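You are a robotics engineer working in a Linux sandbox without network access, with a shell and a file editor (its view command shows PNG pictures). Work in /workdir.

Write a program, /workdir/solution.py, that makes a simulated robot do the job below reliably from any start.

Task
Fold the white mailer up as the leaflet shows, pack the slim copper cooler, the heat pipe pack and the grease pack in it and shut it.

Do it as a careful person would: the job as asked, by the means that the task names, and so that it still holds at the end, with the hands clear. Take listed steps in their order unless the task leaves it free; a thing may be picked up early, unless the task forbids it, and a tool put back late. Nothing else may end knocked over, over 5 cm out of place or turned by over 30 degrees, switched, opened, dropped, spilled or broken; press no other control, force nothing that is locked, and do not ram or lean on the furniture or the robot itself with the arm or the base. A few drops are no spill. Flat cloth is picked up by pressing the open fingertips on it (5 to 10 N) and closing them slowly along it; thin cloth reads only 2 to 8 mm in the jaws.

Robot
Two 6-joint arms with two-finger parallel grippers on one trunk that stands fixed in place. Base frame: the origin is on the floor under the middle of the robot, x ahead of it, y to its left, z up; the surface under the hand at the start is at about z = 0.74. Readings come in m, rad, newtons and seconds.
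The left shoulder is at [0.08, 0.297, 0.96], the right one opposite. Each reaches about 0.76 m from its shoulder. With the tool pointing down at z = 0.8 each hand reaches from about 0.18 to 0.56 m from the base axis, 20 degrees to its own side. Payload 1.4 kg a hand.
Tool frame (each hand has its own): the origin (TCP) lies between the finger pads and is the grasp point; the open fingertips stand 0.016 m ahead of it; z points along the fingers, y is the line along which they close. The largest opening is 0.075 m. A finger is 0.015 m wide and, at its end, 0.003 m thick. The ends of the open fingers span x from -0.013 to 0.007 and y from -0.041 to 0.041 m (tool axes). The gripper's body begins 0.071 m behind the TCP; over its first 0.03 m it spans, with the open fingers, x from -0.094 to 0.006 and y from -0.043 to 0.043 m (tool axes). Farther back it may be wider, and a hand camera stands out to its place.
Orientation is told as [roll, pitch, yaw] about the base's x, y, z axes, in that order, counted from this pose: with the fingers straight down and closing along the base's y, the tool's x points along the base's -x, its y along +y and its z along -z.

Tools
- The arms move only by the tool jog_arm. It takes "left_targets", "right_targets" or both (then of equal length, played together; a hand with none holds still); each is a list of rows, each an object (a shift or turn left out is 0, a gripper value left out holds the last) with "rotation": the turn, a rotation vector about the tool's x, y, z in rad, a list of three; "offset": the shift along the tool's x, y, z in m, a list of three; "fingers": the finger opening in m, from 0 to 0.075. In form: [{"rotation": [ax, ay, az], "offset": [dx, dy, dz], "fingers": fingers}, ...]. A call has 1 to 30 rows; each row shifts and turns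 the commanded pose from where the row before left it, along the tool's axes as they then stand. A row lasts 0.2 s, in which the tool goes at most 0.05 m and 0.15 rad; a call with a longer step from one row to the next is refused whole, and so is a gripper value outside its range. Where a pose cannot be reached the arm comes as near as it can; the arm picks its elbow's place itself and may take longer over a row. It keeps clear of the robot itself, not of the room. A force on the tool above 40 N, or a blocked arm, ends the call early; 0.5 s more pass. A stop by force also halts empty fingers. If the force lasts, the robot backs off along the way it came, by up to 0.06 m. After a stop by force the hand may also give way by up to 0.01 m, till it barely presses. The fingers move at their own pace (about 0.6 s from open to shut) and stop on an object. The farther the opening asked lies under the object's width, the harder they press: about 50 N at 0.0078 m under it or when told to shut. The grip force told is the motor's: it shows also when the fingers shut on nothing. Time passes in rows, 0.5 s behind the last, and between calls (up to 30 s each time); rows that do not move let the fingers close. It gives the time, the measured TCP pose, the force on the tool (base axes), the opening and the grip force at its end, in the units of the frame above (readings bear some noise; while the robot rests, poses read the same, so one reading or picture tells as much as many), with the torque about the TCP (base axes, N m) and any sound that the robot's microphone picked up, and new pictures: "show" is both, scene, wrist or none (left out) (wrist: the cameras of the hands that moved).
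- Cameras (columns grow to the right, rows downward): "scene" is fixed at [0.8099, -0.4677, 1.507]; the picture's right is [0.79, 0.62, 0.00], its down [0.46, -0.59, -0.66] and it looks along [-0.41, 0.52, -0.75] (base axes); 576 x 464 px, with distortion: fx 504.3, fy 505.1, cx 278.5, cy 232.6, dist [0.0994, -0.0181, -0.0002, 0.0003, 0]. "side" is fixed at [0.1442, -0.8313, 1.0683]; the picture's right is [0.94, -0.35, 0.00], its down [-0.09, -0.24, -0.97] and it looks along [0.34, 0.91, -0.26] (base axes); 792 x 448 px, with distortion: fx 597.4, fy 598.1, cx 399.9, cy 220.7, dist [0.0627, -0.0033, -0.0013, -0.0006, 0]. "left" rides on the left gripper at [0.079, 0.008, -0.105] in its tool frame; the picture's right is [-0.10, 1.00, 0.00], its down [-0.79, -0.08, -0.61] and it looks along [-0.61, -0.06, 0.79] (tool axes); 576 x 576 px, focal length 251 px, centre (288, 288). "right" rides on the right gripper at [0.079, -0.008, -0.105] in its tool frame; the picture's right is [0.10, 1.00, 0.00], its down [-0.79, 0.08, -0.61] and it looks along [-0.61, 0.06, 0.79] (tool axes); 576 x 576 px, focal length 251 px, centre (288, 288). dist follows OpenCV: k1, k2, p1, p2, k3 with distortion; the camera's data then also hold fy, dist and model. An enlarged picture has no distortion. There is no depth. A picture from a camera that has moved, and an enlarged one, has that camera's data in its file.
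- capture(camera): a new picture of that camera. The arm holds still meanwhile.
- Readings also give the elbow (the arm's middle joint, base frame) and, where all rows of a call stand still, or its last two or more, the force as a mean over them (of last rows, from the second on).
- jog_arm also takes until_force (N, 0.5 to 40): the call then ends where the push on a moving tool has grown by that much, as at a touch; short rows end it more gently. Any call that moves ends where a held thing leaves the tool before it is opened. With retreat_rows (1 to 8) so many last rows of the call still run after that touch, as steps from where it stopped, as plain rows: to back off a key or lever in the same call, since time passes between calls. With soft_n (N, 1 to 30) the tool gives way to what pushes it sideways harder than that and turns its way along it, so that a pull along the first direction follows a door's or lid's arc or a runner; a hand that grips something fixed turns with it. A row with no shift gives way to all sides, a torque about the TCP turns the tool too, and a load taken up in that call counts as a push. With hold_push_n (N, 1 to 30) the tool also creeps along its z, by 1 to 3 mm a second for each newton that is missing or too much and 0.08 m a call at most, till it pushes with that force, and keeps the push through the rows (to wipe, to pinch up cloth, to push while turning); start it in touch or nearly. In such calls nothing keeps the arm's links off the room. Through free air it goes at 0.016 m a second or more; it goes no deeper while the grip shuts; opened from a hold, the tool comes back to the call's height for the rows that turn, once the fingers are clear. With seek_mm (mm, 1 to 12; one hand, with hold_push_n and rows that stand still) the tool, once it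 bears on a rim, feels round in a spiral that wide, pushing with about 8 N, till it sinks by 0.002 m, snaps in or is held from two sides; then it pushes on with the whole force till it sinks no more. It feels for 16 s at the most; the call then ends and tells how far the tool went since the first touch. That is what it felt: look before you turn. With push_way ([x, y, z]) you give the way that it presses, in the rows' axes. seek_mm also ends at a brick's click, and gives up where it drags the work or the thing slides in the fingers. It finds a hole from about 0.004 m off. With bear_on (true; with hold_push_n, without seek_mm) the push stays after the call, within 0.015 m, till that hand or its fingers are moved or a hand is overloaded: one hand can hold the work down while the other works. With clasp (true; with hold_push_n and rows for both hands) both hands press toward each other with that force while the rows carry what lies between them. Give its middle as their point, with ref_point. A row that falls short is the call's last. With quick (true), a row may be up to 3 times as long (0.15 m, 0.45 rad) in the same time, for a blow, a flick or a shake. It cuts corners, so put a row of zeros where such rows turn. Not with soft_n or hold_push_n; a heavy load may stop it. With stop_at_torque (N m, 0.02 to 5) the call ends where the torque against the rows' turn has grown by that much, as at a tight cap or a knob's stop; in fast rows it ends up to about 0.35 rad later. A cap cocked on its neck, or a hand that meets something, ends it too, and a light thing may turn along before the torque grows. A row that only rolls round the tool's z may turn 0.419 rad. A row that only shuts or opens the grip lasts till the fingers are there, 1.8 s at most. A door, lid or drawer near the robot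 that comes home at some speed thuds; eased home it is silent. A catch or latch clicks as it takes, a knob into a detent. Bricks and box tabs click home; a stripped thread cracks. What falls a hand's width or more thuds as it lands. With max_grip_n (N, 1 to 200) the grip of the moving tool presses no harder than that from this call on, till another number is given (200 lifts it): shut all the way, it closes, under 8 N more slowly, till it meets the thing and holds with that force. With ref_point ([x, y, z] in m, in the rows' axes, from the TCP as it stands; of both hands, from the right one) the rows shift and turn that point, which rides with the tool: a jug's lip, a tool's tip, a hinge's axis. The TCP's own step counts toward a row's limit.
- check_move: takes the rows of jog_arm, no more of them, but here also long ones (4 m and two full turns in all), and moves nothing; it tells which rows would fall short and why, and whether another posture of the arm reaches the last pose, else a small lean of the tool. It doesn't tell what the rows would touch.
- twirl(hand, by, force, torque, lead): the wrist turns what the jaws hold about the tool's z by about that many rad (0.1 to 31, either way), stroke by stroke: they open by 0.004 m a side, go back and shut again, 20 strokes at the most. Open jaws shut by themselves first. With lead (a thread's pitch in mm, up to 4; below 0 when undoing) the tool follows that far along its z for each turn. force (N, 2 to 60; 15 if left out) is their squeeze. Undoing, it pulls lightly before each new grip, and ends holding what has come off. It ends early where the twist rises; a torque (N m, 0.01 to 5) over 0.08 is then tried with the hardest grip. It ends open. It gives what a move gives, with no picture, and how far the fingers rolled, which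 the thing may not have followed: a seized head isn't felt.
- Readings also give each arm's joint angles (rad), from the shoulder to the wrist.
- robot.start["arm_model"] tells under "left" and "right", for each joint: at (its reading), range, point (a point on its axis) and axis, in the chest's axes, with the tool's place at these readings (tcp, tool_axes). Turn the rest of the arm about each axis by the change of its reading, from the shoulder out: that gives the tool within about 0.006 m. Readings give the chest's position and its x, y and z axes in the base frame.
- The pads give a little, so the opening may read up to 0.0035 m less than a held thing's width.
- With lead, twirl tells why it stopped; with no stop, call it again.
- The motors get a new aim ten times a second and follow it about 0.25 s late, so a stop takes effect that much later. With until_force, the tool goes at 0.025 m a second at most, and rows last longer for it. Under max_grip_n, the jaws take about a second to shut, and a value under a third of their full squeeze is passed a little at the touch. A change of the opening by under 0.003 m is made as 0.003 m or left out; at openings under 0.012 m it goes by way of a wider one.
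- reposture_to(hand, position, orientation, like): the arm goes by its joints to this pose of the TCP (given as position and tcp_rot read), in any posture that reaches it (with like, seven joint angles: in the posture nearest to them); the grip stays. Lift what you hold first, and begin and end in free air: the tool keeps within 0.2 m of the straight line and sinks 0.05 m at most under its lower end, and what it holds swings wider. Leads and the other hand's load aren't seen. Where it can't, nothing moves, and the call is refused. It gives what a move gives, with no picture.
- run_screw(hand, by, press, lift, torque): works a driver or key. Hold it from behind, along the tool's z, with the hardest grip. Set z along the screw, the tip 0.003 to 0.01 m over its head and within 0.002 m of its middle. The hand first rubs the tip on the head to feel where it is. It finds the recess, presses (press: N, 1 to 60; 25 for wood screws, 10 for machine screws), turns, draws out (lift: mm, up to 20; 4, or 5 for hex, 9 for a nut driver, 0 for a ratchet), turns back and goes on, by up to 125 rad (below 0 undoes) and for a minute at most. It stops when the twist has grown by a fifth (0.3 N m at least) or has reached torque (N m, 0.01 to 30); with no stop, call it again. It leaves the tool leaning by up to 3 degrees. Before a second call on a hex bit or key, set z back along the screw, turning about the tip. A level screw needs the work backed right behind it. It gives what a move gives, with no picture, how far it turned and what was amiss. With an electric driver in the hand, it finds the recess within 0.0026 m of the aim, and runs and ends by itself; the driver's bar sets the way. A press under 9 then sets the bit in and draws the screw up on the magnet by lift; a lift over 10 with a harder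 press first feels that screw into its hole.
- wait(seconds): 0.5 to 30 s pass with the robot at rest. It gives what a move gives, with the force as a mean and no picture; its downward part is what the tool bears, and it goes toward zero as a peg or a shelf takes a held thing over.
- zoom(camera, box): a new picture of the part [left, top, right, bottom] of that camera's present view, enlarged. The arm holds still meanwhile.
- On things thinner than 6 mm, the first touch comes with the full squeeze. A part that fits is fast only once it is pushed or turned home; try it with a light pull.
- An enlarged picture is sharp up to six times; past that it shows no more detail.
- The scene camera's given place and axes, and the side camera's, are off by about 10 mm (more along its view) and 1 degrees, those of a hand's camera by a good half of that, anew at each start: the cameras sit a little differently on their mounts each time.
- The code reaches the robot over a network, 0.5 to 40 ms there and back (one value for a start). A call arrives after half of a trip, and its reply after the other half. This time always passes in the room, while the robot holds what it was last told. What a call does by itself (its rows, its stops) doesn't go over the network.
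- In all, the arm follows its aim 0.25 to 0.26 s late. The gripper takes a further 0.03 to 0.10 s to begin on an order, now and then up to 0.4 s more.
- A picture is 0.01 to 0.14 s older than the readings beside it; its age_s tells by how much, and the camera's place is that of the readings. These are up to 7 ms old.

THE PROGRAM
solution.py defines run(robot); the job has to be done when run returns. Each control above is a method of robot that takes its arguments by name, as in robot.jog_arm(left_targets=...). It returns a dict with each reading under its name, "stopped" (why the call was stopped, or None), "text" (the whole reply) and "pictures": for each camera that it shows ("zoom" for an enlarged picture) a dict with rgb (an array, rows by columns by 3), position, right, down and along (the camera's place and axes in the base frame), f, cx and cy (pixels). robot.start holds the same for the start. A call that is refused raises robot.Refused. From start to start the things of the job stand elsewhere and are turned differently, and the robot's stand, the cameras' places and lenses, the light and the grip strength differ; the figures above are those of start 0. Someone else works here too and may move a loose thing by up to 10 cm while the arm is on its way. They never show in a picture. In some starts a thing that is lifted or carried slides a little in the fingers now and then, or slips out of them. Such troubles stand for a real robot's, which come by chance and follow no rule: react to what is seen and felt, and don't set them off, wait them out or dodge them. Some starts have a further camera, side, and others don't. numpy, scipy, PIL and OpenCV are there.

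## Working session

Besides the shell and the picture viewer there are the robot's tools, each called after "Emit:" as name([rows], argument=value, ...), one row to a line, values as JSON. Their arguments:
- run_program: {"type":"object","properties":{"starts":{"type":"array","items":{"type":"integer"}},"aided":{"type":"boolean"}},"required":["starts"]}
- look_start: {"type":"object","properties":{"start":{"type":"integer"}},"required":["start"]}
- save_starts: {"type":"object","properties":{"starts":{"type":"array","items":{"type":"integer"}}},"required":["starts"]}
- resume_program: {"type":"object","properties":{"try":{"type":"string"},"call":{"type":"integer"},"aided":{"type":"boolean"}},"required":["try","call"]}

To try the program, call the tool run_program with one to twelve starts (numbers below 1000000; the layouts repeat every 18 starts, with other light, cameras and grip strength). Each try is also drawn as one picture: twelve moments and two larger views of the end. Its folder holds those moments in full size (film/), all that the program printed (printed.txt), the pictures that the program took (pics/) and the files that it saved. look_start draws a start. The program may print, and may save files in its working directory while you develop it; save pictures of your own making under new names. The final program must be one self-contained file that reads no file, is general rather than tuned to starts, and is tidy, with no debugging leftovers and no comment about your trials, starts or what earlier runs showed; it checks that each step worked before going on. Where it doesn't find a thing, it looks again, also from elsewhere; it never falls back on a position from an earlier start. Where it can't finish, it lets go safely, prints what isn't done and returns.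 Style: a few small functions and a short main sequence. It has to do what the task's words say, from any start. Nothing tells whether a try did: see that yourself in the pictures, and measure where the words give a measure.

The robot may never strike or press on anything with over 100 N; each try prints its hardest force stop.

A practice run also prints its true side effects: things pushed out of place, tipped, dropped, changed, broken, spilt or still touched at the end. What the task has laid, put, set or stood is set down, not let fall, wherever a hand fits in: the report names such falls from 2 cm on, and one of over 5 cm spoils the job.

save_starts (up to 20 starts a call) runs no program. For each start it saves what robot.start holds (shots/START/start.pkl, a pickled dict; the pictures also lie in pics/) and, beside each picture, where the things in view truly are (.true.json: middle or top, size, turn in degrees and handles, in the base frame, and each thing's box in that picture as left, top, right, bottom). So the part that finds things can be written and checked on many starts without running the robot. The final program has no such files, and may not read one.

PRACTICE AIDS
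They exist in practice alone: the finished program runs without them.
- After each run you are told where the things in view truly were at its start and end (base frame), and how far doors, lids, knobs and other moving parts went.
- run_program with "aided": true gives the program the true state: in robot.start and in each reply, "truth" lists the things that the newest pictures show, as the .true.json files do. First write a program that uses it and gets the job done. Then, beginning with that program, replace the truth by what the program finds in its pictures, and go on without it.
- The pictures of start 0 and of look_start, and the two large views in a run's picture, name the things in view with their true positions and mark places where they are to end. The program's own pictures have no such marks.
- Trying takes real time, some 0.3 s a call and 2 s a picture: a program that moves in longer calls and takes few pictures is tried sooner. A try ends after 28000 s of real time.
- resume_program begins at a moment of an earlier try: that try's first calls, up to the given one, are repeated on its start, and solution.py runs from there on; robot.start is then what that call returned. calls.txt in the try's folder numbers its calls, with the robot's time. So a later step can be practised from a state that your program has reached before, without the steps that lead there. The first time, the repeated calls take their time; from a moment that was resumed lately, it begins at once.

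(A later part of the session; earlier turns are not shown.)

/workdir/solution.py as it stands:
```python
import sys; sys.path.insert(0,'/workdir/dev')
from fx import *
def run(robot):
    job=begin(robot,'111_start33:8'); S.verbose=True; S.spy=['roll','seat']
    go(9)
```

```bash
cd /workdir/runs/112_start33; grep -v "^     [LR]" out.txt | grep -v "e[0-9]*  |" | cut -c1-130 | tr -s ' '| head -42; grep "seat:1.*e \[\|roll:" out.txt | head -0; grep "^     R" out.txt | grep "roll\|seat\|gather" | head -28 | cut -c1-140 | tr -s ' ' | sed 's/ M \[.*\]//'
```

```text
 n01 t=776 inspect at [ -4.9 373. -0.9] err [ -0.9 -11. 0.1] B=90/87 c=84
 >> e04 fe+=89 i+=24 o+=86 t+=9 | [ -4. 384. -1.] swing_up:1423>
 >> e05 fe+=90 i+=42 o+=90 t+=52 | [ -5. 384. -1.] swing_up:1425>
 >> e06 i+=63 o+=88 t+=73 | [ -5. 384. -1.] roll:1438>
 >> e07 F=82 i+=83 t+=77 | [ -5. 384. -1.] roll:1439>
 >> e08 be-=94 i+=111 o+=90 t+=69 | [ -6. 384. -2.] seat:1404>
 >> e11 fe+=81 i+=65 o+=51 t+=42 | [ -7. 382. -3.] seat:1409>
 >> e12 o+=50 | [ -7. 382. -3.] seat:1411>
 >> e13 i+=74 o+=47 t+=44 | [ -7. 382. -3.] seat:1413>
 >> e14 i+=64 t+=42 | [ -7. 382. -3.] seat:1414>
 >> e15 fe+=89 i+=62 o+=88 t+=40 | [ -7. 382. -3.] gather_up:1431>
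 >> e16 be-=97 o+=90 w+=-2 | [ -9. 380. -4.] gather_up:1432>
 >> e17 i+=93 t+=59 | [ -9. 380. -4.] roll:1438>
 >> e18 be-=95 i+=102 | [ -7. 383. -2.] roll:1439>
 >> e19 i+=119 t+=60 | [ -7. 383. -3.] seat:1404>
 >> e22 fe+=80 i+=71 o+=51 t+=42 | [ -7. 383. -3.] seat:1409>
 >> e23 w+=-1 | [ -7. 383. -3.] seat:1411>
 >> e24 i+=75 | [ -7. 383. -3.] seat:1413>
 >> e25 i+=71 | [ -7. 383. -3.] seat:1414>
 >> e26 fe+=89 i+=65 o+=86 t+=38 | [ -7. 383. -3.] gather_up:1431>
 >> e27 be-=96 o+=89 | [ -9. 381. -4.] gather_up:1432>
 >> e28 i+=96 t+=55 | [ -9. 381. -4.] roll:1438>
 >> e29 i+=106 | [ -7. 383. -3.] roll:1439>
 >> e30 i+=122 t+=58 | [ -7. 383. -3.] seat:1404>
 >> e33 fe+=79 i+=72 o+=51 t+=41 | [ -7. 382. -3.] seat:1409>
 >> e35 i+=75 | [ -7. 382. -3.] seat:1413>
 >> e36 i+=73 | [ -7. 382. -3.] seat:1414>
 n37 t=886 inspect at [ -8.2 369.9 -2.9] err [ -0.2 -11.1 0.1] be-=92/90 c=110
 TROUBLE ('the jaws missed the card',) <fold_side:1465 work_at:1159 action:1455 steady_for:1445 raise_back_wall:1348 pinch:1321>
 n38 t=917 inspect at [-27.7 349.2 -17.3] err [ -5.7 -23.8 -0.3] i-=8/18 o+=46/52 c=78
 slid at [ 15.5 389. -20.2] err [37.5 16. -3.2] B=42/-2 F=88/81 fe+=85/86 i-=8/18 o+=51/52 [71 85]
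 slid at [ 51.3 430.9 -15.2] err [ 1.3 -9.1 1.8] B=40/-2 i-=8/18 [42 40]
 slid at [ 56.4 416.8 -16.4] err [ 3.4 -8.2 1.6] B=8/-2 fe-=77/92 i-=8/18 o+=47/52 [155 82]
 slid at [ 2.3 350.6 -11.3] err [ 5.3 -9.4 1.7] F=84/81 fe+=80/86 fe-=86/92 i-=8/18 [142 88]
 slid at [ -0.6 350.3 -4.6] err [ 3.4 -11.7 1.4] i-=8/18 [112 96]
 slid at [ 8.9 375.3 4. ] err [ 3.9 -6.7 2. ] F=88/81 fe+=84/86 i-=8/18 [112 92]
 slid at [ 11.1 370.4 4.1] err [ 4.1 -8.6 2.1] i-=8/18 [110 98]
 slid at [ 5.9 364.2 2.9] err [ 3.9 -8.8 1.9] i-=8/18 [121 96]
 slid at [ -4. 364.8 0.3] err [ 3. -9.2 1.3] i-=8/18 [115 95]
 n39 t=1105 inspect at [ -8.8 363.4 -1.3] err [ -1.8 -10.6 -0.3] c=123
 n40 t=1153 inspect at [ -9.2 318.3 -3.5] err [ 4.8 -9.7 -0.5] B=62/87 fe-=87/95 i+=66/72 t+=37/33 c=90
 TROUBLE ("right hand would fall short: row 2, 3, 4, 5, 6 (row 2: the arm would meet the robot's body; short by 0.014 m and 0.01
 R [72. -8. 52.] e [-0.6 2.6 4.5] F [ 2. 1. -0.] w 29.3 roll:1438>
 R [64. -8. 11.] e [-0.9 6.2 2.9] F [ 6. -4. 3.] w 31.2 roll:1439>
 R [90. -8. 10.] e [-0.7 5.4 3.4] F [-4. 4. 0.] w 8.4 seat:1404>
 R [90. -8. 10.] e [-0.4 5.6 3.5] F [-3. 2. -0.] w 9.1 seat:1405>
 R [90. -8. 6.] e [-1.3 1.1 -3.5] F [-3. 2. 16.] w 9.3 seat:1407>
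 R [ 90. -43. 88.] e [0.8 0.7 0.7] F [ 1. 2. -4.] w 26.4 seat:1409>
 R [ 87 -20 85] e [-0.6 -1.1 0.7] F [ 2. -4. 2.] w 0.0 seat:1411>
 R [ 87 -20 72] e [ 1.2 -6.7 -2.5] F [-1. -1. 24.] w 0.0 seat:1413>
 R [ 87 -20 90] e [ 2. -1.4 -3.2] F [ 0. -0. -5.] w 0.0 seat:1414>
 R [95. -8. 46.] e [-0.9 1. 1.8] F [ 5. -4. 3.] w 75.0 gather_up:1431>
 R [95. -8. 46.] e [-3. -4. -0.3] F [-0. -1. 5.] w 39.7 gather_up:1432>
 R [72. -8. 52.] e [-1.9 -3.8 -0.9] F [ 1. -1. -3.] w 27.2 roll:1438>
 R [64. -8. 11.] e [-2.6 3.5 2.5] F [ 6. -4. 4.] w 30.4 roll:1439>
 R [90. -8. 10.] e [-1.6 4.7 2.7] F [-4. 3. -4.] w 8.4 seat:1404>
 R [90. -8. 10.] e [-1.3 4.3 2.5] F [-3. 3. -4.] w 8.9 seat:1405>
 R [90. -8. 6.] e [-1.8 0.4 -3.9] F [-2. 1. 16.] w 9.3 seat:1407>
 R [ 90. -43. 88.] e [ 3.1 0.9 -1.2] F [ 1. 1. -5.] w 26.4 seat:1409>
 R [ 87 -20 85] e [-0.6 0.9 0.7] F [ 4. -6. -0.] w 0.0 seat:1411>
 R [ 87 -20 72] e [ 2.9 -8.2 -3.8] F [ 1. -1. 24.] w 0.0 seat:1413>
 R [ 87 -20 90] e [ 1.9 -0. -0.9] F [-1. 1. -5.] w 0.0 seat:1414>
 R [95. -8. 46.] e [0.1 0.1 1.2] F [ 5. -5. 3.] w 74.7 gather_up:1431>
 R [95. -8. 46.] e [-2.9 -4.4 -0.5] F [-0. -2. 6.] w 40.3 gather_up:1432>
 R [72. -8. 52.] e [-1.2 -4.6 -2.4] F [ 1. -1. -3.] w 29.6 roll:1438>
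 R [64. -8. 11.] e [-2.8 2.2 1.6] F [ 5. -4. 2.] w 29.8 roll:1439>
 R [90. -8. 10.] e [-1.6 4.1 2.5] F [-5. 4. -4.] w 8.6 seat:1404>
 R [90. -8. 10.] e [-1. 3.4 2. ] F [-5. 4. -4.] w 8.6 seat:1405>
 R [90. -8. 6.] e [-2.4 0.6 2.5] F [-2. -1. 21.] w 8.6 seat:1407>
 R [ 90. -43. 88.] e [ 0.3 -0.6 -0.2] F [ 0. 1. -5.] w 26.4 seat:1409>
```

```bash
cd /workdir/dev; wc -l final.py; cat fsol.sh; ls; sed -n 1,420p final.py
```

```text
1641 final.py
#!/bin/bash
# fsol.sh mark last [code]
cat > /workdir/solution.py <<F
import sys; sys.path.insert(0,'/workdir/dev')
from fx import *
def run(robot):
    job=begin(robot,'$1'); ${3:-pass}
    go(${2:-99})
F
cd /workdir; python -c "import solution"; [ -n "$1" ] && grep "MARK ${1#*:} " runs/${1%:*}*/out.txt -H; true
__pycache__
an_cal.py
an_cal2.py
an_cal3.py
blank.py
cal.pkl
cal4.pkl
cal4.py
core.py
ctl.py
devh.py
dv.py
ed.py
ex1.py
ex2.py
ffk.py
final.py
final_half.py
fk.py
fsol.sh
fx.py
geo.py
gshape.py
house.py
items.pkl
items.py
job.py
kin.py
lib0.py
main.py
marks
mont.py
o.sh
old
pl1.py
plan.py
poses.pkl
pr.py
pre.txt
pre2.txt
rect.py
see.py
show.sh
sm.sh
sol.sh
st.sh
steps.py
stiff.py
su.py
survey0.py
t1.py
t2.py
t3.py
t4.py
t_cal.py
t_cmp.py
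t_e.py
t_it.py
t_it2.py
t_loc.py
t_map.py
t_plan.py
t_prep.py
t_scan.py
t_tip.py
top.py
top2.py
"""Folds the white mailer, packs the cooler, the heat pipe pack and the grease pack in it and shuts it.

Lengths are in mm, forces in N, folds and leans in degrees. The table frame has x to the robot's right, y ahead of it
and z above the table top. The mailer's frame lies under the middle of its base, with y toward the lid. A place is
(x, y, turn in rad). Hands, and the sides of the mailer, are numbered 1 (right) and -1 (left).
"""
from collections import namedtuple
from contextlib import suppress
from functools import partial
from itertools import pairwise, product

import cv2
import numpy as np
from scipy.spatial.transform import Rotation

X, Y, UP = np.eye(3)
HANDS = (1, -1)
FROM_BASE = np.array([-Y, X, UP])
TABLE_HEIGHT = 740


class Trouble(Exception):
    """A step did not work out."""


# ---------------------------------------------------------------------------------------------------------- geometry

def sin(degrees):
    return np.sin(np.radians(degrees))


def cos(degrees):
    return np.cos(np.radians(degrees))


def length(vectors):
    return np.linalg.norm(vectors, axis=-1)


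def unit(vector):
    return np.array(vector, float) / length(vector)


def wrapped(angle):
    return (angle + np.pi) % (2 * np.pi) - np.pi


def turn(vector):
    return cv2.Rodrigues(np.array(vector, float))[0]


def turn_of(matrix):
    return Rotation.from_matrix(matrix).as_rotvec()


def from_base(points):
    return np.array(points) @ FROM_BASE.T * 1e3 - TABLE_HEIGHT * UP


def posed(points, place):
    return points @ turn(place[2] * UP).T + [place[0], place[1], 0]


def gap(points, others):
    return length(points[:, None, :2] - others[:, :2]).min()


def legs(stops, stride):
    """For each leg from one stop to the next, evenly spaced values that end at that stop."""
    return [np.linspace(a, b, 2 + int(abs(np.subtract(b, a)).max() / stride))[1:] for a, b in pairwise(stops)]


def grid(centre, half, cell, z=0):
    spans = [middle + np.arange(-reach, reach + cell / 2, cell) for middle, reach in zip(centre, half)]
    return np.stack(np.meshgrid(*spans, [z], indexing='ij'), -1)[:, :, 0].astype(float)


# -------------------------------------------------------------------------------------------------------- the mailer

Panel = namedtuple('Panel', 'parent hinge out outline')


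def make_panels():
    """The panels of the flat blank, each with the panel it hangs on, a point of that crease and the way out of it."""
    def whole(half):
        return half + [(-x, y) for x, y in half[::-1] if x]

    front = [(90.5, -56.5), (90.5, -124), (10.5, -124), (9.1, -118.7), (5.3, -114.9), (0, -113.5)]
    flap = [(77.7, 234), (77.7, 274), (75, 284.5), (67.3, 292.3), (56.7, 295.3)]
    ear = [(90, 59.5), (139, 59.5), (142.7, 63), (142.7, 105.7), (117.5, 119.7), (90, 122)]
    inner = [(168.2, 53.5), (234.5, 50.5), (234.5, 40), (238, 38), (238, 21), (234.5, 19)]
    wing = [(82, 125.5), (91, 128), (101, 133), (111.5, 141), (124, 153), (141, 173), (141, 206.5), (82.7, 227)]
    panels = {'base': Panel(None, (0, 0), (0, 1), whole([(93.3, -56.5), (93.3, 56.5)])),
              'front': Panel('base', (0, -56.5), (0, -1), whole(front)),
              'back': Panel('base', (0, 56.5), (0, 1), whole([(90.5, 56.5), (90.5, 124.5)])),
              'lid': Panel('back', (0, 124.5), (0, 1), whole([(82.7, 124.5), (82.7, 234)])),
              'flap': Panel('lid', (0, 234), (0, 1), whole(flap))}
    for side in HANDS:
        for name, parent, outline in (
                ('front ear', 'front', [(x, -y) for x, y in ear]),
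                ('back ear', 'back', ear),
                ('outer', 'base', [(93.3, -57.8), (161.3, -57.8), (161.3, 57.8), (93.3, 57.8)]),
                ('top', ('outer', side), [(161.3, -53.7), (168.2, -53.5), (168.2, 53.5), (161.3, 53.7)]),
                ('inner', ('top', side), [(x, -y) for x, y in inner] + inner[::-1]),
                ('wing', 'lid', wing)):
            outline = [(side * x, y) for x, y in outline]
            panels[name, side] = Panel(parent, (outline[0][0], 0), (side, 0), outline)
    return panels


def make_panel_map():
    """The panel's number at each mm of the flat blank."""
    numbers = np.full((440, 490), -1, np.int32)
    for number, panel in enumerate(PANELS.values()):
        cv2.fillPoly(numbers, [np.round(panel.outline + MAP_ORIGIN).astype(np.int32)], number)
    return numbers


def make_edges():
    """Points along all edges of the flat blank: their panels, the points and the edges' directions."""
    rows = []
    for number, panel in enumerate(PANELS.values()):
        for a, b in zip(np.array(panel.outline), np.roll(panel.outline, -1, 0)):
            count = int(length(b - a) / 7)
            rows += [[number, *(a + (b - a) * (i + .5) / count), 0, *unit(b - a), 0] for i in range(count)]
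    rows = np.array(rows)
    return rows[:, 0].astype(int), rows[:, 1:4], rows[:, 4:]


CARD = 3
MAP_ORIGIN = np.array([245, 135])
PANELS = make_panels()
NAMES = list(PANELS)
PANEL_MAP = make_panel_map()
EDGE_PANEL, EDGE_POINT, EDGE_WAY = make_edges()


def panel_at(points):
    column, row = [np.clip(points[..., i] + MAP_ORIGIN[i] + .5, 0, PANEL_MAP.shape[1 - i] - 1) for i in (0, 1)]
    return PANEL_MAP[row.astype(int), column.astype(int)]


class Mailer:
    """Where the mailer is and how far each crease is folded; mailer[name] is a panel's fold."""

    def __init__(self):
        self.place = np.array([0, 400, 0.])
        self.folds = np.zeros(len(NAMES))
        self.doubts = np.array([.7 * (name != 'base') for name in NAMES])

    def __getitem__(self, name):
        return self.folds[NAMES.index(name)]

    def __setitem__(self, name, fold):
        self.folds[NAMES.index(name)], self.doubts[NAMES.index(name)] = fold, 6

    def lock(self, *names, fold=90):
        for name in names:
            self[name] = fold
            self.doubts[NAMES.index(name)] = .5

    def frames(self):
        """For each panel, the rotation and shift from the flat blank to the table frame."""
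        frames = {'base': (turn(self.place[2] * UP), np.r_[self.place[:2], 0])}
        for (name, panel), fold in list(zip(PANELS.items(), self.folds))[1:]:
            axes, origin = frames[panel.parent]
            hinge = np.r_[panel.hinge, CARD / 2]
            bend = turn(np.radians(fold) * np.array([panel.out[1], -panel.out[0], 0]))
            frames[name] = axes @ bend, origin + axes @ (hinge - bend @ hinge)
        return [np.array(part) for part in zip(*frames.values())]

    def folded(self, points, panels):
        axes, origins = self.frames()
        return np.einsum('nij,nj->ni', axes[panels], points) + origins[panels]

    def hit(self, eye, rays):
        """Which of the rays from the eye meet a panel."""
        met = np.zeros(rays.shape[:-1], bool)
        for number, (axes, origin) in enumerate(zip(*self.frames())):
            start, ways = (eye - origin) @ axes, rays @ axes
            reach = (CARD * (start[2] > CARD / 2) - start[2]) / (ways[..., 2:] + 1e-12)
            met |= (reach[..., 0] > 0) & (panel_at(start + reach * ways) == number)
        return met


# ---------------------------------------------------------------------------------------------------------- the arms

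JOINTS = [0, 1, 3, 4, 5, 6]
DEAD_BAND = np.radians([.35, 1.3, .9, 1.2, 1.1, 1.0])
STIFFNESS = np.array([80, 70, 70, 23, 16.5, 20]) * 1e3
LIMIT_MARGINS = np.radians([3, 3, 3, 7, 5, 4])[:, None] * [1, -1]
WRIST_SAG = 7.5e-5 * np.array([0, 0, 0, 1, 1, 0])
REACH_SLACK = 20
GRIPPER_MIDDLE = np.array([-44, 0, -90])
# The errors of an arm: its joints' zeros, its base's shift and tilt, its camera's shift and turn.
ERROR_SPREAD = np.r_[np.radians([1, 1, 1, 4, 2, 2]), 15, 15, 15, .01, .01, 8, 8, 8, .02, .02, .02]

# A pose puts the fingertip that is `finger` off the tool's middle at the point, pushing there with the force.
Pose = namedtuple('Pose', 'point axes grip finger force', defaults=(0, 0, np.zeros(3)))
Waypoint = namedtuple('Waypoint', 'joints bend grip')


def tool_axes(wrist, camera):
    """The tool's axes with the wrist and the hand's camera toward these directions."""
    z = -unit(wrist)
    x = unit(camera - z * (z @ camera))
    return np.stack([x, np.cross(z, x), z], 1)


def astride(out, camera, lean, tilt=0):
    """Tool axes with the jaws along `out`, the wrist tilted to the camera's side and then leaning outward."""
    return turn(np.radians(lean) * np.cross(UP, out)) @ tool_axes(UP * cos(tilt) + camera * sin(tilt), camera)


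def fingertip(finger):
    return np.array([1, finger, 16.])


def outer_finger(axes, out, grip):
    return np.sign(axes[:, 1] @ out) * grip / 2


def raised(pose, z):
    return pose._replace(point=np.r_[pose.point[:2], z], force=np.zeros(3))


def shifted(pose, by):
    return pose._replace(point=pose.point + by, force=np.zeros(3))


def drawn_back(pose, by):
    return shifted(pose, -by * pose.axes[:, 2])


def gripping(pose, grip):
    return pose._replace(grip=grip)


def pushing(pose, force):
    return pose._replace(force=force)


class Arm:
    """One arm: its kinematics, its last readings, where it should be (goal) and what its motors are told (aim)."""

    def __init__(self, name, start):
        model, chest, picture = start['arm_model'][name], np.array(start['chest position']), start['pictures'][name]
        self.name = name
        self.home = np.array(model['at'])[JOINTS]
        self.limits = np.array(model['range'])[JOINTS] + LIMIT_MARGINS
        self.pivots = from_base(np.array(model['point'])[JOINTS] + chest)
        self.spindles = np.array([FROM_BASE @ unit(axis) for axis in np.array(model['axis'])[JOINTS]])
        self.tool = from_base(model['tcp'] + chest), FROM_BASE @ turn(turn_of(np.array(model['tool_axes']).T))
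        self.error = np.zeros(len(ERROR_SPREAD))
        self.read(start)
        self.relax()
        self.aim, self.grip = self.joints, self.width
        tcp, axes = self.chain(self.joints)[:2]
        camera = FROM_BASE @ np.stack([picture['right'], picture['down'], picture['along']], 1)
        self.mount = axes.T @ (from_base(picture['position']) - tcp), turn(turn_of(axes.T @ camera))

    def read(self, reply):
        self.joints = np.array(reply[f'{self.name}_joint angles'])[JOINTS]
        self.width = reply[f'{self.name}_grip_width'] * 1e3
        self.moment = FROM_BASE @ reply[f'{self.name}_moment'] * 1e3

    def relax(self):
        self.goal, self.bend, self.lead, self.push = self.joints, np.zeros(6), np.zeros(6), np.zeros(3)

    def camera(self):
        return self.mount[0] + self.error[11:14], self.mount[1] @ turn(self.error[14:])

    def chain(self, joints):
        """The TCP, the tool's axes, and the joints' pivots and spindles, as the robot itself reckons them."""
        axes, origin, pivots, spindles = np.eye(3), np.zeros(3), [], []
        for pivot, spindle, angle in zip(self.pivots, self.spindles, joints - self.home):
            pivots.append(axes @ pivot + origin)
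            spindles.append(axes @ spindle)
            bend = turn(spindle * angle)
            axes, origin = axes @ bend, origin + axes @ (pivot - bend @ pivot)
        return axes @ self.tool[0] + origin, axes @ self.tool[1], np.array(pivots), np.array(spindles)

    def levers(self, joints, point):
        """How a point of the tool moves with each joint."""
        tcp, axes, pivots, spindles = self.chain(joints)
        return np.cross(spindles, tcp + axes @ point - pivots)

    def true(self, joints):
        """The TCP and the tool's axes as they truly stand at these joint readings."""
        sag = WRIST_SAG * (self.levers(joints, GRIPPER_MIDDLE) @ -UP)
        tcp, axes = self.chain(joints + self.error[:6] + sag)[:2]
        tilt = turn([*self.error[9:11], 0])
        return tilt @ (tcp - self.pivots[0]) + self.pivots[0] + self.error[6:9], tilt @ axes

    def solve(self, tcp, axes, joints):
        """The joints, near these, that bring the tool to the pose, and by how much they miss it."""
        for _ in range(40):
            at, facing = self.true(joints)
            miss = np.r_[tcp - at, 150 * turn_of(axes @ facing.T)]
            if miss @ miss < .002:
                break
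            slopes = np.vstack([self.levers(joints, np.zeros(3)).T, 150 * self.chain(joints)[3].T])
            slopes[:, joints == np.where(miss @ slopes > 0, self.limits[:, 1], self.limits[:, 0])] = 0
            step = slopes.T @ np.linalg.solve(slopes @ slopes.T + (20 + miss @ miss / 2) * np.eye(6), miss)
            joints = np.clip(joints + step * min(1, .4 / abs(step).max()), *self.limits.T)
        return joints, length(miss)

    def posture(self, tcp, axes):
        """As solve, for the elbow-up posture."""
        way, found = tcp - 200 * axes[:, 2] - self.pivots[0], []
        for roll in (0, 1.5, -1.5):
            found.append(self.solve(tcp, axes, np.array([np.arctan2(-way[0], way[1]), .24, 1.4, 1, 1.57, roll])))
            if found[-1][1] < .5:
                break
        return min(found, key=lambda result: result[1])

    def aims_for(self, path):
        """Aims and grips that lead the joints along the path, ahead by their dead band and their bend under load."""
        aims = []
        for joints, bend, grip in path:
            self.lead = np.clip(self.lead + (joints + bend - self.goal - self.bend) / .003, -1, 1)
            self.goal, self.bend = joints, bend
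            aims.append((joints + bend + DEAD_BAND * self.lead, grip))
        return aims

    def correction(self):
        """An aim that takes the joints, stuck by friction, the rest of the way to their goal."""
        error, ahead = self.goal - self.joints, self.aim - self.joints
        onward = np.where(error * ahead > 0, self.aim + error, self.goal + .85 * DEAD_BAND * np.sign(error))
        return [(np.where(abs(error) < .0015, self.joints + .7 * ahead, onward), self.grip)]

    def stride(self, start, end):
        """The shift and the turn, in the tool's axes, from one aim to another."""
        (tcp, axes), (to, facing) = self.chain(start)[:2], self.chain(end)[:2]
        return axes.T @ (to - tcp), turn_of(axes.T @ facing)

    def row_counts(self, aims):
        strides = [self.stride(start, end) for (start, _), (end, _) in zip([(self.aim, 0)] + aims, aims)]
        return [1 + int(max(length(shift) / 47, length(spin) / .142)) for shift, spin in strides]

    def divided(self, aims, counts):
        return [(start + (end - start) * (i + 1) / count, grip)
                for (start, _), (end, grip), count in zip([(self.aim, 0)] + aims, aims, counts) for i in range(count)]

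    def rows(self, aims):
        rows = []
        for (start, before), (end, grip) in zip([(self.aim, self.grip)] + aims, aims):
            shift, spin = self.stride(start, end)
            rows.append({'offset': (shift / 1e3).tolist(), 'rotation': spin.tolist()})
            if grip != before:
                rows[-1]['fingers'] = float(np.clip(grip, 0, 75)) / 1e3
        return rows


def reached(joints, miss):
    if miss > REACH_SLACK:
        raise Trouble('a pose is out of reach')
    return joints


class Hands:
    """Moves the two arms through poses. Poses are given in the frame at self.frame, and by hand: {hand: [poses]}."""

    def __init__(self, robot):
        self.robot = robot
        self.arms = {1: Arm('right', robot.start), -1: Arm('left', robot.start)}
        self.frame = np.zeros(3)
        self.clicks = 0

    def take(self, reply):
        for arm in self.arms.values():
            arm.read(reply)
        self.clicks += str(reply.get('heard')).count('click')
        return reply['stopped']

    def wait(self, seconds):
        self.take(self.robot.wait(seconds=seconds))

    def heading(self):
        return turn(self.frame[2] * UP)

    def here(self, hand, finger=0):
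        arm = self.arms[hand]
        tcp, axes = arm.true(arm.joints)
        point = (tcp + axes @ fingertip(finger) - [*self.frame[:2], 0]) @ self.heading()
        return Pose(point, self.heading().T @ axes, arm.grip, finger)

    def target(self, pose):
        axes = self.heading() @ pose.axes
        return posed(pose.point, self.frame) - axes @ fingertip(pose.finger), axes

    def send(self, aims, **options):
        """Plays lists of aims of equal length; tells whether they ran to their end."""
        counts = np.max([self.arms[hand].row_counts(steps) for hand, steps in aims.items()], 0)
        aims = {self.arms[hand]: self.arms[hand].divided(steps, counts) for hand, steps in aims.items()}
        for first in range(0, counts.sum(), 30):
            batch = {arm: steps[first:first + 30] for arm, steps in aims.items()}
            rows = {f'{arm.name}_targets': arm.rows(steps) for arm, steps in batch.items()}
            verdict = self.robot.check_move(**rows)['text']
            if 'every row' not in verdict:
                for arm in aims:
                    arm.relax()
                raise Trouble(verdict)
            stop = self.take(self.robot.jog_arm(**rows, **options))
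            for arm, steps in batch.items():
                arm.aim, arm.grip = steps[-1]
            if stop:
                self.after_stop(stop, aims)
                return False
        return True

    def after_stop(self, stop, moving):
        """A stop leaves both arms aimed where they stand, so the resting one has to take up its push again."""
        resting = {hand: [(arm.aim, arm.grip)] for hand, arm in self.arms.items() if arm not in moving}
        for arm in self.arms.values():
            arm.aim = arm.joints
        for arm in moving:
            arm.relax()
            arm.grip = -1
        if resting:
```

```bash
cd /workdir/dev; ./fsol.sh "" 99 "S.verbose=True"; cat ../solution.py; sed -n 420,830p final.py
```

```text
import sys; sys.path.insert(0,'/workdir/dev')
from fx import *
def run(robot):
    job=begin(robot,''); S.verbose=True
    go(99)
        if resting:
            self.send(resting)
        if 'left the tool' not in stop:
            raise Trouble(stop)

    def play(self, paths, settle, **options):
        count = max(map(len, paths.values())) + 1
        paths = {hand: path + path[-1:] * (count - len(path)) for hand, path in paths.items()}
        arms = {hand: self.arms[hand] for hand in paths}
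        while not self.send({hand: arms[hand].aims_for(path) for hand, path in paths.items()}, **options):
            off = sum(length([step.joints - arms[hand].joints for step in path]) for hand, path in paths.items())
            paths = {hand: path[min(off.argmin() + 1, len(path) - 1):] for hand, path in paths.items()}
        for _ in range(settle):
            if any(length(arm.true(arm.joints)[0] - arm.true(arm.goal)[0]) > .8 for arm in arms.values()):
                self.send({hand: arm.correction() for hand, arm in arms.items()})

    def line(self, arm, poses, step):
        joints, (tcp, axes), path = arm.goal, arm.true(arm.goal), []
        for pose in poses:
            (to, facing), tip = self.target(pose), fingertip(pose.finger)
            start, end, spin = tcp + axes @ tip, to + facing @ tip, turn_of(axes.T @ facing)
            push, arm.push = arm.push, self.heading() @ pose.force
            rows = max(1, length(end - start) / step, length(spin) / min(.12, step / 150),
                       length(arm.push - push) / min(6, step / 2.5))
            for share in np.linspace(0, 1, 1 + int(np.ceil(rows)))[1:]:
                now = axes @ turn(spin * share)
                joints = reached(*arm.solve(start + (end - start) * share - now @ tip, now, joints))
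                bend = arm.levers(joints, tip) @ (push + (arm.push - push) * share) / STIFFNESS
                path.append(Waypoint(joints, bend, pose.grip))
            tcp, axes = to, facing
        return path

    def move(self, poses, step=20, settle=0, **options):
        """Takes the fingertips along straight lines, by so many mm a row."""
        self.play({hand: self.line(self.arms[hand], stops, step) for hand, stops in poses.items()}, settle, **options)

    def arc(self, arm, poses):
        start, path, arm.push = arm.goal, [], np.zeros(3)
        for pose in poses:
            end = reached(*arm.posture(*self.target(pose)))
            shift, spin = arm.stride(start, end)
            rows = 1 + int(max(length(shift) / 38, length(spin) / .125, abs(end - start).max() / .13))
            path += [Waypoint(joints, np.zeros(6), pose.grip) for joints in np.linspace(start, end, rows + 1)[1:]]
            start = end
        return path

    def swing(self, poses, settle=0):
        """Takes the hands through free air by their joints."""
        self.play({hand: self.arc(self.arms[hand], stops) for hand, stops in poses.items()}, settle)

    def lacking(self, hand, pose, loose):
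        """The further force that would bring the fingertip to its point, leaving out the loose direction."""
        arm, keep = self.arms[hand], np.eye(3) - np.outer(loose, loose)
        levers = arm.levers(arm.joints, fingertip(pose.finger)) @ self.heading() @ keep
        give = levers.T @ (levers / STIFFNESS[:, None]) + 1.5 * np.eye(3)
        return np.linalg.solve(give, keep @ (pose.point - self.here(hand, pose.finger).point))

    def track(self, stages, step=10, gain=.9, loose=np.zeros(3), most_lag=np.inf):
        """Moves through stages of poses under load, making up for what the joints give; returns the added forces."""
        extra = {hand: np.zeros(3) for hand in HANDS}
        for stage in stages:
            self.move({hand: [pose._replace(force=pose.force + extra[hand]) for pose in poses]
                       for hand, poses in stage.items()}, step)
            for hand, poses in stage.items():
                if length(self.here(hand, poses[-1].finger).point - poses[-1].point) > most_lag:
                    raise Trouble('the hand is held up')
                lack = self.lacking(hand, poses[-1], UP if poses[-1].force[2] <= -8 else loose)
                extra[hand] = np.clip(extra[hand] + gain * lack, -8, 8)
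        return extra


# ------------------------------------------------------------------------------------------------------------ seeing

CELL = 4
GRID = grid((0, 448), (660, 448), CELL)
SLIP_SPREAD = np.r_[[.7] * 3, [.003] * 3]
OPEN_TIPS = np.array([[5.5, -39, 15.5], [5.5, 39, 15.5]])


def sample(image, pixels):
    values = cv2.remap(image, pixels.astype('f4').reshape(len(pixels), -1, 2), None, cv2.INTER_LINEAR)
    return values.reshape(pixels.shape[:-1] + image.shape[2:])


def cells(points):
    index = np.round((points[..., :2] - GRID[0, 0, :2]) / CELL).astype(int)
    return np.clip(index, 0, np.array(GRID.shape[:2]) - 1)


class View:
    """A picture of a hand's camera. `card` runs from -1 on the green mat to 1 on card; `clear` is 0 on the gripper."""

    def __init__(self, arm, picture):
        self.arm, self.joints, self.slip = arm, arm.joints, np.zeros(6)
        self.focal, self.centre = picture['f'], np.array([picture['cx'], picture['cy']]) - .5
        self.rgb = cv2.GaussianBlur(picture['rgb'].astype('f4'), (0, 0), .6)
        self.pale, bright = self.rgb.min(2), self.rgb.max(2)
        logs = np.log(cv2.GaussianBlur(self.rgb, (0, 0), .8) + 4)
        hue = logs[..., [0, 2]] - logs[..., 1:2]
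        green, lit = -hue.mean(2), bright > 55
        on_mat = lit & (green > .07)
        mat = np.median(hue[on_mat], 0) if on_mat.mean() > .02 else np.array([-.25, -.1])
        level = -mat.mean()
        self.hue = (hue - mat).astype('f4')
        self.card = (np.clip((.012 + .42 * level - green) / (.2 * level), -1, 1) * lit).astype('f4')
        self.clear = cv2.erode((cv2.blur(bright, (5, 5)) > 75).astype('f4'), np.ones((5, 5)))
        left, right = self.pixels(OPEN_TIPS * [1, arm.width / 75, 1], arm.camera())[:, 0].astype(int)
        self.clear[:235], self.clear[:370, left + 12:right - 12], self.clear[400:] = 1, 1, 0

    def pose(self):
        (tcp, axes), (eye, facing) = self.arm.true(self.joints), self.arm.camera()
        return tcp + axes @ eye + self.slip[:3], axes @ facing @ turn(self.slip[3:])

    def pixels(self, points, pose=None):
        eye, facing = pose or self.pose()
        ways = (points - eye) @ facing
        return self.centre + self.focal * ways[..., :2] / np.maximum(ways[..., 2:], 1e-3)

    def rays(self, pixels):
        eye, facing = self.pose()
        return eye, np.concatenate([(pixels - self.centre) / self.focal, np.ones_like(pixels[..., :1])], -1) @ facing.T

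    def silhouette(self, mailer, reach):
        """The model's edge points that lie against the background: points, panels, pixels and outward normals."""
        axes, origins = mailer.frames()
        faces_up = np.einsum('ni,ni->n', self.pose()[0] - origins, axes[:, :, 2]) > CARD / 2
        points = EDGE_POINT + CARD * UP * faces_up[EDGE_PANEL, None]
        pixels = self.pixels(mailer.folded(points, EDGE_PANEL))
        normals = (self.pixels(mailer.folded(points + EDGE_WAY, EDGE_PANEL)) - pixels)[:, ::-1] * [1, -1]
        normals /= length(normals)[:, None] + 1e-9
        probes = np.array([-reach / 2 - 5, -3, 3, reach / 2 + 5])
        well_behind, behind, ahead, well_ahead = mailer.hit(
            *self.rays(pixels[:, None] + probes[:, None] * normals[:, None])).T
        normals[ahead] *= -1
        free = (behind & ~ahead & ~well_ahead) | (ahead & ~behind & ~well_behind)
        free &= (abs(pixels - self.centre) < self.centre - 5).all(1)
        return points[free], EDGE_PANEL[free], pixels[free], normals[free]

    def outline(self, mailer, reach):
        """Pairs the silhouette with card-to-mat edges within reach; gives the function for their misses in pixels."""
        points, panels, pixels, normals = self.silhouette(mailer, reach)
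        if not len(points):
            return lambda: np.zeros(0)
        steps, each = np.arange(-reach - 3, reach + 3.1, .5), np.arange(len(points))
        lines = pixels[:, None] + steps[:, None] * normals[:, None]
        pale, card = sample(self.pale, lines), sample(self.card, lines)
        drop = pale[:, 4:-8] - pale[:, 8:-4]
        score = drop * (card[:, :-12] > 0) * (card[:, 12:] < 0)
        best = np.clip(score.argmax(1), 1, drop.shape[1] - 2)
        before, peak, after = [drop[each, best + i] for i in (-1, 0, 1)]
        fine = np.clip(.5 * (before - after) / np.minimum(before - 2 * peak + after, -1e-6), -1, 1)
        seen = pixels + (steps[best + 6] + fine / 2)[:, None] * normals
        points, panels, seen, normals = [part[score[each, best] > 12] for part in (points, panels, seen, normals)]
        return lambda: ((self.pixels(mailer.folded(points, panels)) - seen) * normals).sum(1)


def fingertip_misses(views):
    """Finds the open fingertips, which stay put from picture to picture; gives the function for their misses."""
    view, found = views[0], []
    still = np.percentile([each.rgb.mean(2) for each in views], 90, axis=0).astype('f4')
    for left, top in view.pixels(OPEN_TIPS, view.arm.mount).astype(int) - 40:
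        patch = cv2.resize(still[top:top + 90, left:left + 80], None, fx=8, fy=8, interpolation=cv2.INTER_CUBIC)
        dark = patch < (np.median(patch[:320]) + np.percentile(patch, 2)) / 2
        _, blobs, stats, _ = cv2.connectedComponentsWithStats(dark.astype('u1'))
        rows, columns = np.nonzero(blobs == 1 + stats[1:, cv2.CC_STAT_AREA].argmax())
        found.append([left - .5 + (columns[rows < rows.min() + 12].mean() + .5) / 8, top - .5 + rows.min() / 8])
    return lambda: (view.pixels(OPEN_TIPS, view.arm.camera()) - found).ravel()


def descend(terms, unknowns):
    """One robust Gauss-Newton step, changing the unknown arrays in place.

    terms: (function for the misses, their scale, their outlier limit, arrays they depend on);
    unknowns: (array, its expected values, their spread).
    """
    knobs = [(array, i, mean[i], spread[i]) for array, mean, spread in unknowns for i in np.flatnonzero(spread)]
    curvature = np.eye(len(knobs))
    gradient = np.array([(array[i] - mean) / spread for array, i, mean, spread in knobs])
    for misses, scale, limit, arrays in terms:
        now = misses()
        slopes = np.zeros((len(now), len(knobs)))
        for column, (array, i, _, spread) in enumerate(knobs):
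            if any(array is other for other in arrays):
                array[i] += spread * 1e-4
                slopes[:, column] = (misses() - now) * 1e4
                array[i] -= spread * 1e-4
        weighted = slopes.T / (scale * (1 + (now / limit) ** 2)) ** 2
        curvature += weighted @ slopes
        gradient += weighted @ now
    for (array, i, _, spread), step in zip(knobs, np.linalg.solve(curvature, gradient)):
        array[i] -= step * spread


def fit(mailer, views, reaches, folds=False, tips=()):
    """Fits the mailer's place to the views, if asked its folds too, and the errors of the arms in (arm, tip misses).

    Gives, for each view, the number of outline points that were found right where the model has them.
    """
    unknowns = [(mailer.place, mailer.place.copy(), [30, 30, .2]),
                (mailer.folds, mailer.folds.copy(), mailer.doubts * folds)]
    unknowns += [(arm.error, 0 * ERROR_SPREAD, ERROR_SPREAD) for arm, _ in tips]
    unknowns += [(view.slip, 0 * SLIP_SPREAD, SLIP_SPREAD) for view in views]
    for reach in reaches:
        terms = [(view.outline(mailer, reach), max(1, reach / 3), max(1.5, reach / 2),
                  [mailer.place, mailer.folds, view.arm.error, view.slip]) for view in views]
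        for _ in range(2):
            descend(terms + [(misses, .2, 30, [arm.error]) for arm, misses in tips], unknowns)
    return np.array([(abs(term[0]()) < 1.5).sum() for term in terms])


def evidence(view, table, pixels, floor):
    """How card-like the pixels are; off the bare mat, where other pale things stand, only green counts."""
    card = sample(view.card * view.clear, pixels)
    return np.where(table.is_bare(floor), card, np.minimum(card, 0)) if table else card


def search(mailer, views, table, turns):
    """The place on the whole table where the mailer's present shape, turned by one of the angles, fits best."""
    around, pairs, results = grid(mailer.place[:2], (312, 312), CELL), [], []
    for view in views:
        eye = view.pose()[0]
        inside = mailer.hit(eye, around - eye).astype('f4')
        ring = cv2.dilate(inside, np.ones((15, 15))) - inside
        pairs.append((evidence(view, table, view.pixels(GRID), GRID), inside / inside.sum() - ring / ring.sum()))
    for angle in turns:
        spin = cv2.getRotationMatrix2D((len(around) // 2,) * 2, angle, 1)
        score = sum(cv2.filter2D(seen, -1, cv2.warpAffine(shape, spin, shape.shape), borderType=cv2.BORDER_CONSTANT)
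                    for seen, shape in pairs)
        x, y, _ = GRID[np.unravel_index(score.argmax(), score.shape)]
        results.append((score.max(), x, y, wrapped(mailer.place[2] + np.radians(angle))))
    return max(results)[1:]


def locate(mailer, views, table, turns):
    """Fits the mailer's place from several guesses and keeps the one that the views bear out best."""
    guesses = [mailer.place + [x, y, 0] for x, y in ((0, 0), (0, -14), (0, 14))]
    results = []
    for guess in guesses + [search(mailer, views, table, turns)]:
        mailer.place[:] = guess
        results.append((fit(mailer, views, (20, 10, 5)).sum(), *mailer.place))
    mailer.place[:] = max(results)[1:]


def scan(mailer, views, table, ranges):
    """Changes the named folds to those in their ranges whose silhouette fits clearly better; tells whether it did."""
    pixels, rays = grid((287, 200), (285, 198), 5)[..., :2], []
    for view in views:
        eye, ways = view.rays(pixels)
        floor = eye + ways * eye[2] / np.maximum(-ways[..., 2:], 1e-3)
        rays.append((eye, ways, evidence(view, table, pixels, floor)))

    def score(folds):
        for name, fold in zip(ranges, folds):
            mailer[name] = fold
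        return sum(card[mailer.hit(eye, ways)].sum() for eye, ways, card in rays)

    expected = tuple(mailer[name] for name in ranges)
    best = max([expected, *product(*ranges.values())], key=lambda folds: score(folds) + 25 * (folds is expected))
    score(best)
    return best is not expected


def from_above(views, feature, points, depth=0):
    """A feature of the pictures, laid on level points and averaged over the views; near and steep ones count most."""
    total = weights = 0
    for view in views:
        image, pixels, way = feature(view), view.pixels(points), view.pose()[0] - points
        weight = sample(view.clear, pixels) * (300 * way[..., 2] / length(way) ** 2) ** 3
        total += weight * np.minimum(sample(image, pixels), sample(image, view.pixels(points - depth * UP)))
        weights += weight
    return (total / (weights + 1e-7)).astype('f4')


# An item's tint rises from 0 to 1 with its red and blue, as reckoned against those of the mat.
Item = namedtuple('Item', 'name size label tint')
ITEMS = [Item('slim copper cooler', (80, 50), None, lambda red, blue: (red - blue - .35) / .35),
         Item('heat pipe pack', (120, 36), (96, 29), lambda red, blue: (blue - .22) / .2),
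         Item('grease pack', (100, 28), (76, 22), lambda red, blue: (-red - blue - .15) / .2)]
ITEM_HEIGHT = 16


def oblong(size, angle, cell):
    points = abs(grid((0, 0), (70, 70), cell) @ turn(np.radians(angle) * UP))[..., :2]
    return np.clip((np.divide(size, 2) - points) / cell + .5, 0, 1).prod(2).astype('f4')


def tinted(item, view):
    return np.clip(item.tint(view.hue[..., 0], view.hue[..., 1]), 0, 1)


def item_maps(item, views, points):
    """How much each point looks like the item's inside and like its border, and the sizes that these two end at."""
    tint = partial(tinted, item)
    if item.label:
        label = from_above(views, lambda view: np.maximum(view.card, 0) * (1 - tint(view)), points)
        return label, .7 * from_above(views, tint, points) + .3 * (1 - label), (item.label, item.size)
    fins = from_above(views, lambda view: np.maximum(tint(view), view.card / 2), points - 2 * UP, ITEM_HEIGHT - 3)
    return fins, 1 - fins, (item.size, np.add(item.size, 16))


def find_item(item, views, centre=(0, 470), half=(600, 250), top=ITEM_HEIGHT):
    """The score and the place of the oblong whose inside and border best have the item's colours."""
    angles = np.arange(0, 180, 10)
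    for cell in (3.5, 1):
        points, results = grid(centre, np.add(half, 70), cell, top), []
        inside, border, sizes = item_maps(item, views, points)
        for angle in angles:
            core, whole = [oblong(size, angle, cell) for size in sizes]
            score = (cv2.matchTemplate(inside, core / core.sum(), cv2.TM_CCORR)
                     * cv2.matchTemplate(border, (whole - core) / (whole - core).sum(), cv2.TM_CCORR))
            row, column = np.add(np.unravel_index(score.argmax(), score.shape), len(core) // 2)
            results.append((score.max(), angle, *points[row, column, :2]))
        score, angle, *centre = max(results)
        half, angles = (7, 7), angle + np.arange(-9, 10, 1.5)
    return score, np.array([*centre, np.radians(angle)])


def item_outline(item, place):
    return posed(np.array(list(product(np.linspace(-.5, .5, 13), (-.5, 0, .5), [0]))) * [*item.size, 0], place)


class Table:
    """The table's near edge, and the room between its other edges and the things that stand on it."""

    def __init__(self, views, mailer, items):
        card, eye = from_above(views, lambda view: view.card, GRID), 1e5 * UP
        loose = cv2.dilate(mailer.hit(eye, GRID - eye).astype('u1'), np.ones((5, 5)))
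        for item, place in items.items():
            cv2.polylines(loose, [cells(item_outline(item, place))[:, ::-1].astype(np.int32)], True, 1, 16)
        strip = (loose == 0) & (abs(GRID[..., 0]) < 330)
        self.edge = GRID[0, np.argmax(((card < -.6) & strip).sum(0) > .65 * strip.sum(0)), 1] - CELL
        blocked = ((card > 0) & (loose == 0) & (GRID[..., 1] > self.edge + 70)).astype('u1')
        blocked = cv2.morphologyEx(blocked, cv2.MORPH_OPEN, np.ones((9, 9)))
        self.free = cv2.distanceTransform(1 - blocked, cv2.DIST_L2, 5) * CELL

    def room(self, points):
        return self.free[tuple(np.moveaxis(cells(points), -1, 0))]

    def is_bare(self, points):
        near = (abs(points[..., :2] - [0, 400]) < [520, 400]).all(-1)
        return near & (self.room(points) > 8) & (points[..., 1] > self.edge + 8)

    def working_place(self):
        """A place within easy reach: the base on the table, the flap off the leaflet, no edge on the table's edge."""
        def cost(y):
            room = self.room(EDGE_POINT + y * Y).min()
            return abs(y - 364) + 9 * np.maximum([self.edge + 76 - y, 8 - room, 14 - abs(y - 126 - self.edge)], 0).sum()

        return np.array([0., min(range(342, 402, 2), key=cost), 0])


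# ----------------------------------------------------------------------------------------------------- looking about

# Looks of the right hand, mirrored for the left: the fingertip's x, y and z, then lean, tilt and roll.
WIDE_LOOKS = [(130, 290, 240, 0, 2, 0), (150, 400, 245, 0, 25, 0), (380, 420, 230, 10, 25, 0),
              (380, 290, 240, 10, 5, 0)]
NEAR_LOOKS = [(240, 350, 100, 0, 0, 0), (220, 400, 130, -15, 15, 0), (100, 450, 110, 5, 40, 0),
              (150, 400, 90, 40, 10, 0), (120, 300, 100, 50, -10, 0), (150, 290, 110, 15, 12, 80),
              (130, 390, 150, 25, 25, 90), (120, 400, 180, 25, 10, -40)]
BLANK_LOOKS = [(125, 320, 200, 0, 5, 0), (200, 350, 150, 25, 10, 85)]
BOX_LOOKS = [(110, 420, 275, 18, 15, 85), (230, 350, 170, 30, 10, 85), (135, 320, 230, 0, 15, 0)]
ALL_ROUND = range(0, 360, 6)
# Balls that enclose the gripper and its camera (tool axes), and the near top corner of the robot's cross beam (y, z).
HULL = np.array([[85, 0, -108], [-75, 35, -80], [-75, -35, -80], [-44, 0, -150], [-44, 0, -220], [-15, 30, -30],
                 [-15, -30, -30]])
HULL_RADII = np.array([30, 25, 25, 35, 45, 22, 22])
BEAM = np.array([172, 110])


def look_pose(hand, x, y, z, lean, tilt, roll):
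    return Pose(np.array([hand * x, y, z]), astride(hand * X, -Y, lean, tilt) @ turn(-hand * np.radians(roll) * UP), 75)


class Job(Hands):
    """The hands, with what is known of the table, the mailer and the items."""

    def __init__(self, robot):
        super().__init__(robot)
        self.mailer, self.items = Mailer(), {}
        self.table = self.work_place = self.load = None

    def in_table_frame(self):
        self.frame = np.zeros(3)

    def in_mailer_frame(self):
        self.frame = self.mailer.place

    def look(self, hands):
        self.wait(.5)
        arms = [self.arms[hand] for hand in hands]
        return [View(arm, self.robot.capture(camera=arm.name)['pictures'][arm.name]) for arm in arms]

    def rise(self, hands=HANDS):
        low = {hand: [raised(self.here(hand), 105)] for hand in hands if self.here(hand).point[2] < 90}
        if low:
            self.move(low, 30)

    def tour(self, looks, hands=HANDS):
        frame, views = self.frame, []
        self.in_table_frame()
        self.rise(hands)
        for look in looks:
            self.swing({hand: [look_pose(hand, *look)] for hand in hands})
            views += self.look(hands)
        self.frame = frame
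        return views

    def withdraw(self):
        """Lets go of the mailer and takes both hands out of it, up and to the sides."""
        self.in_table_frame()
        poses = {hand: gripping(self.here(hand), min(75, arm.width + 20) * (arm.width > 1))
```

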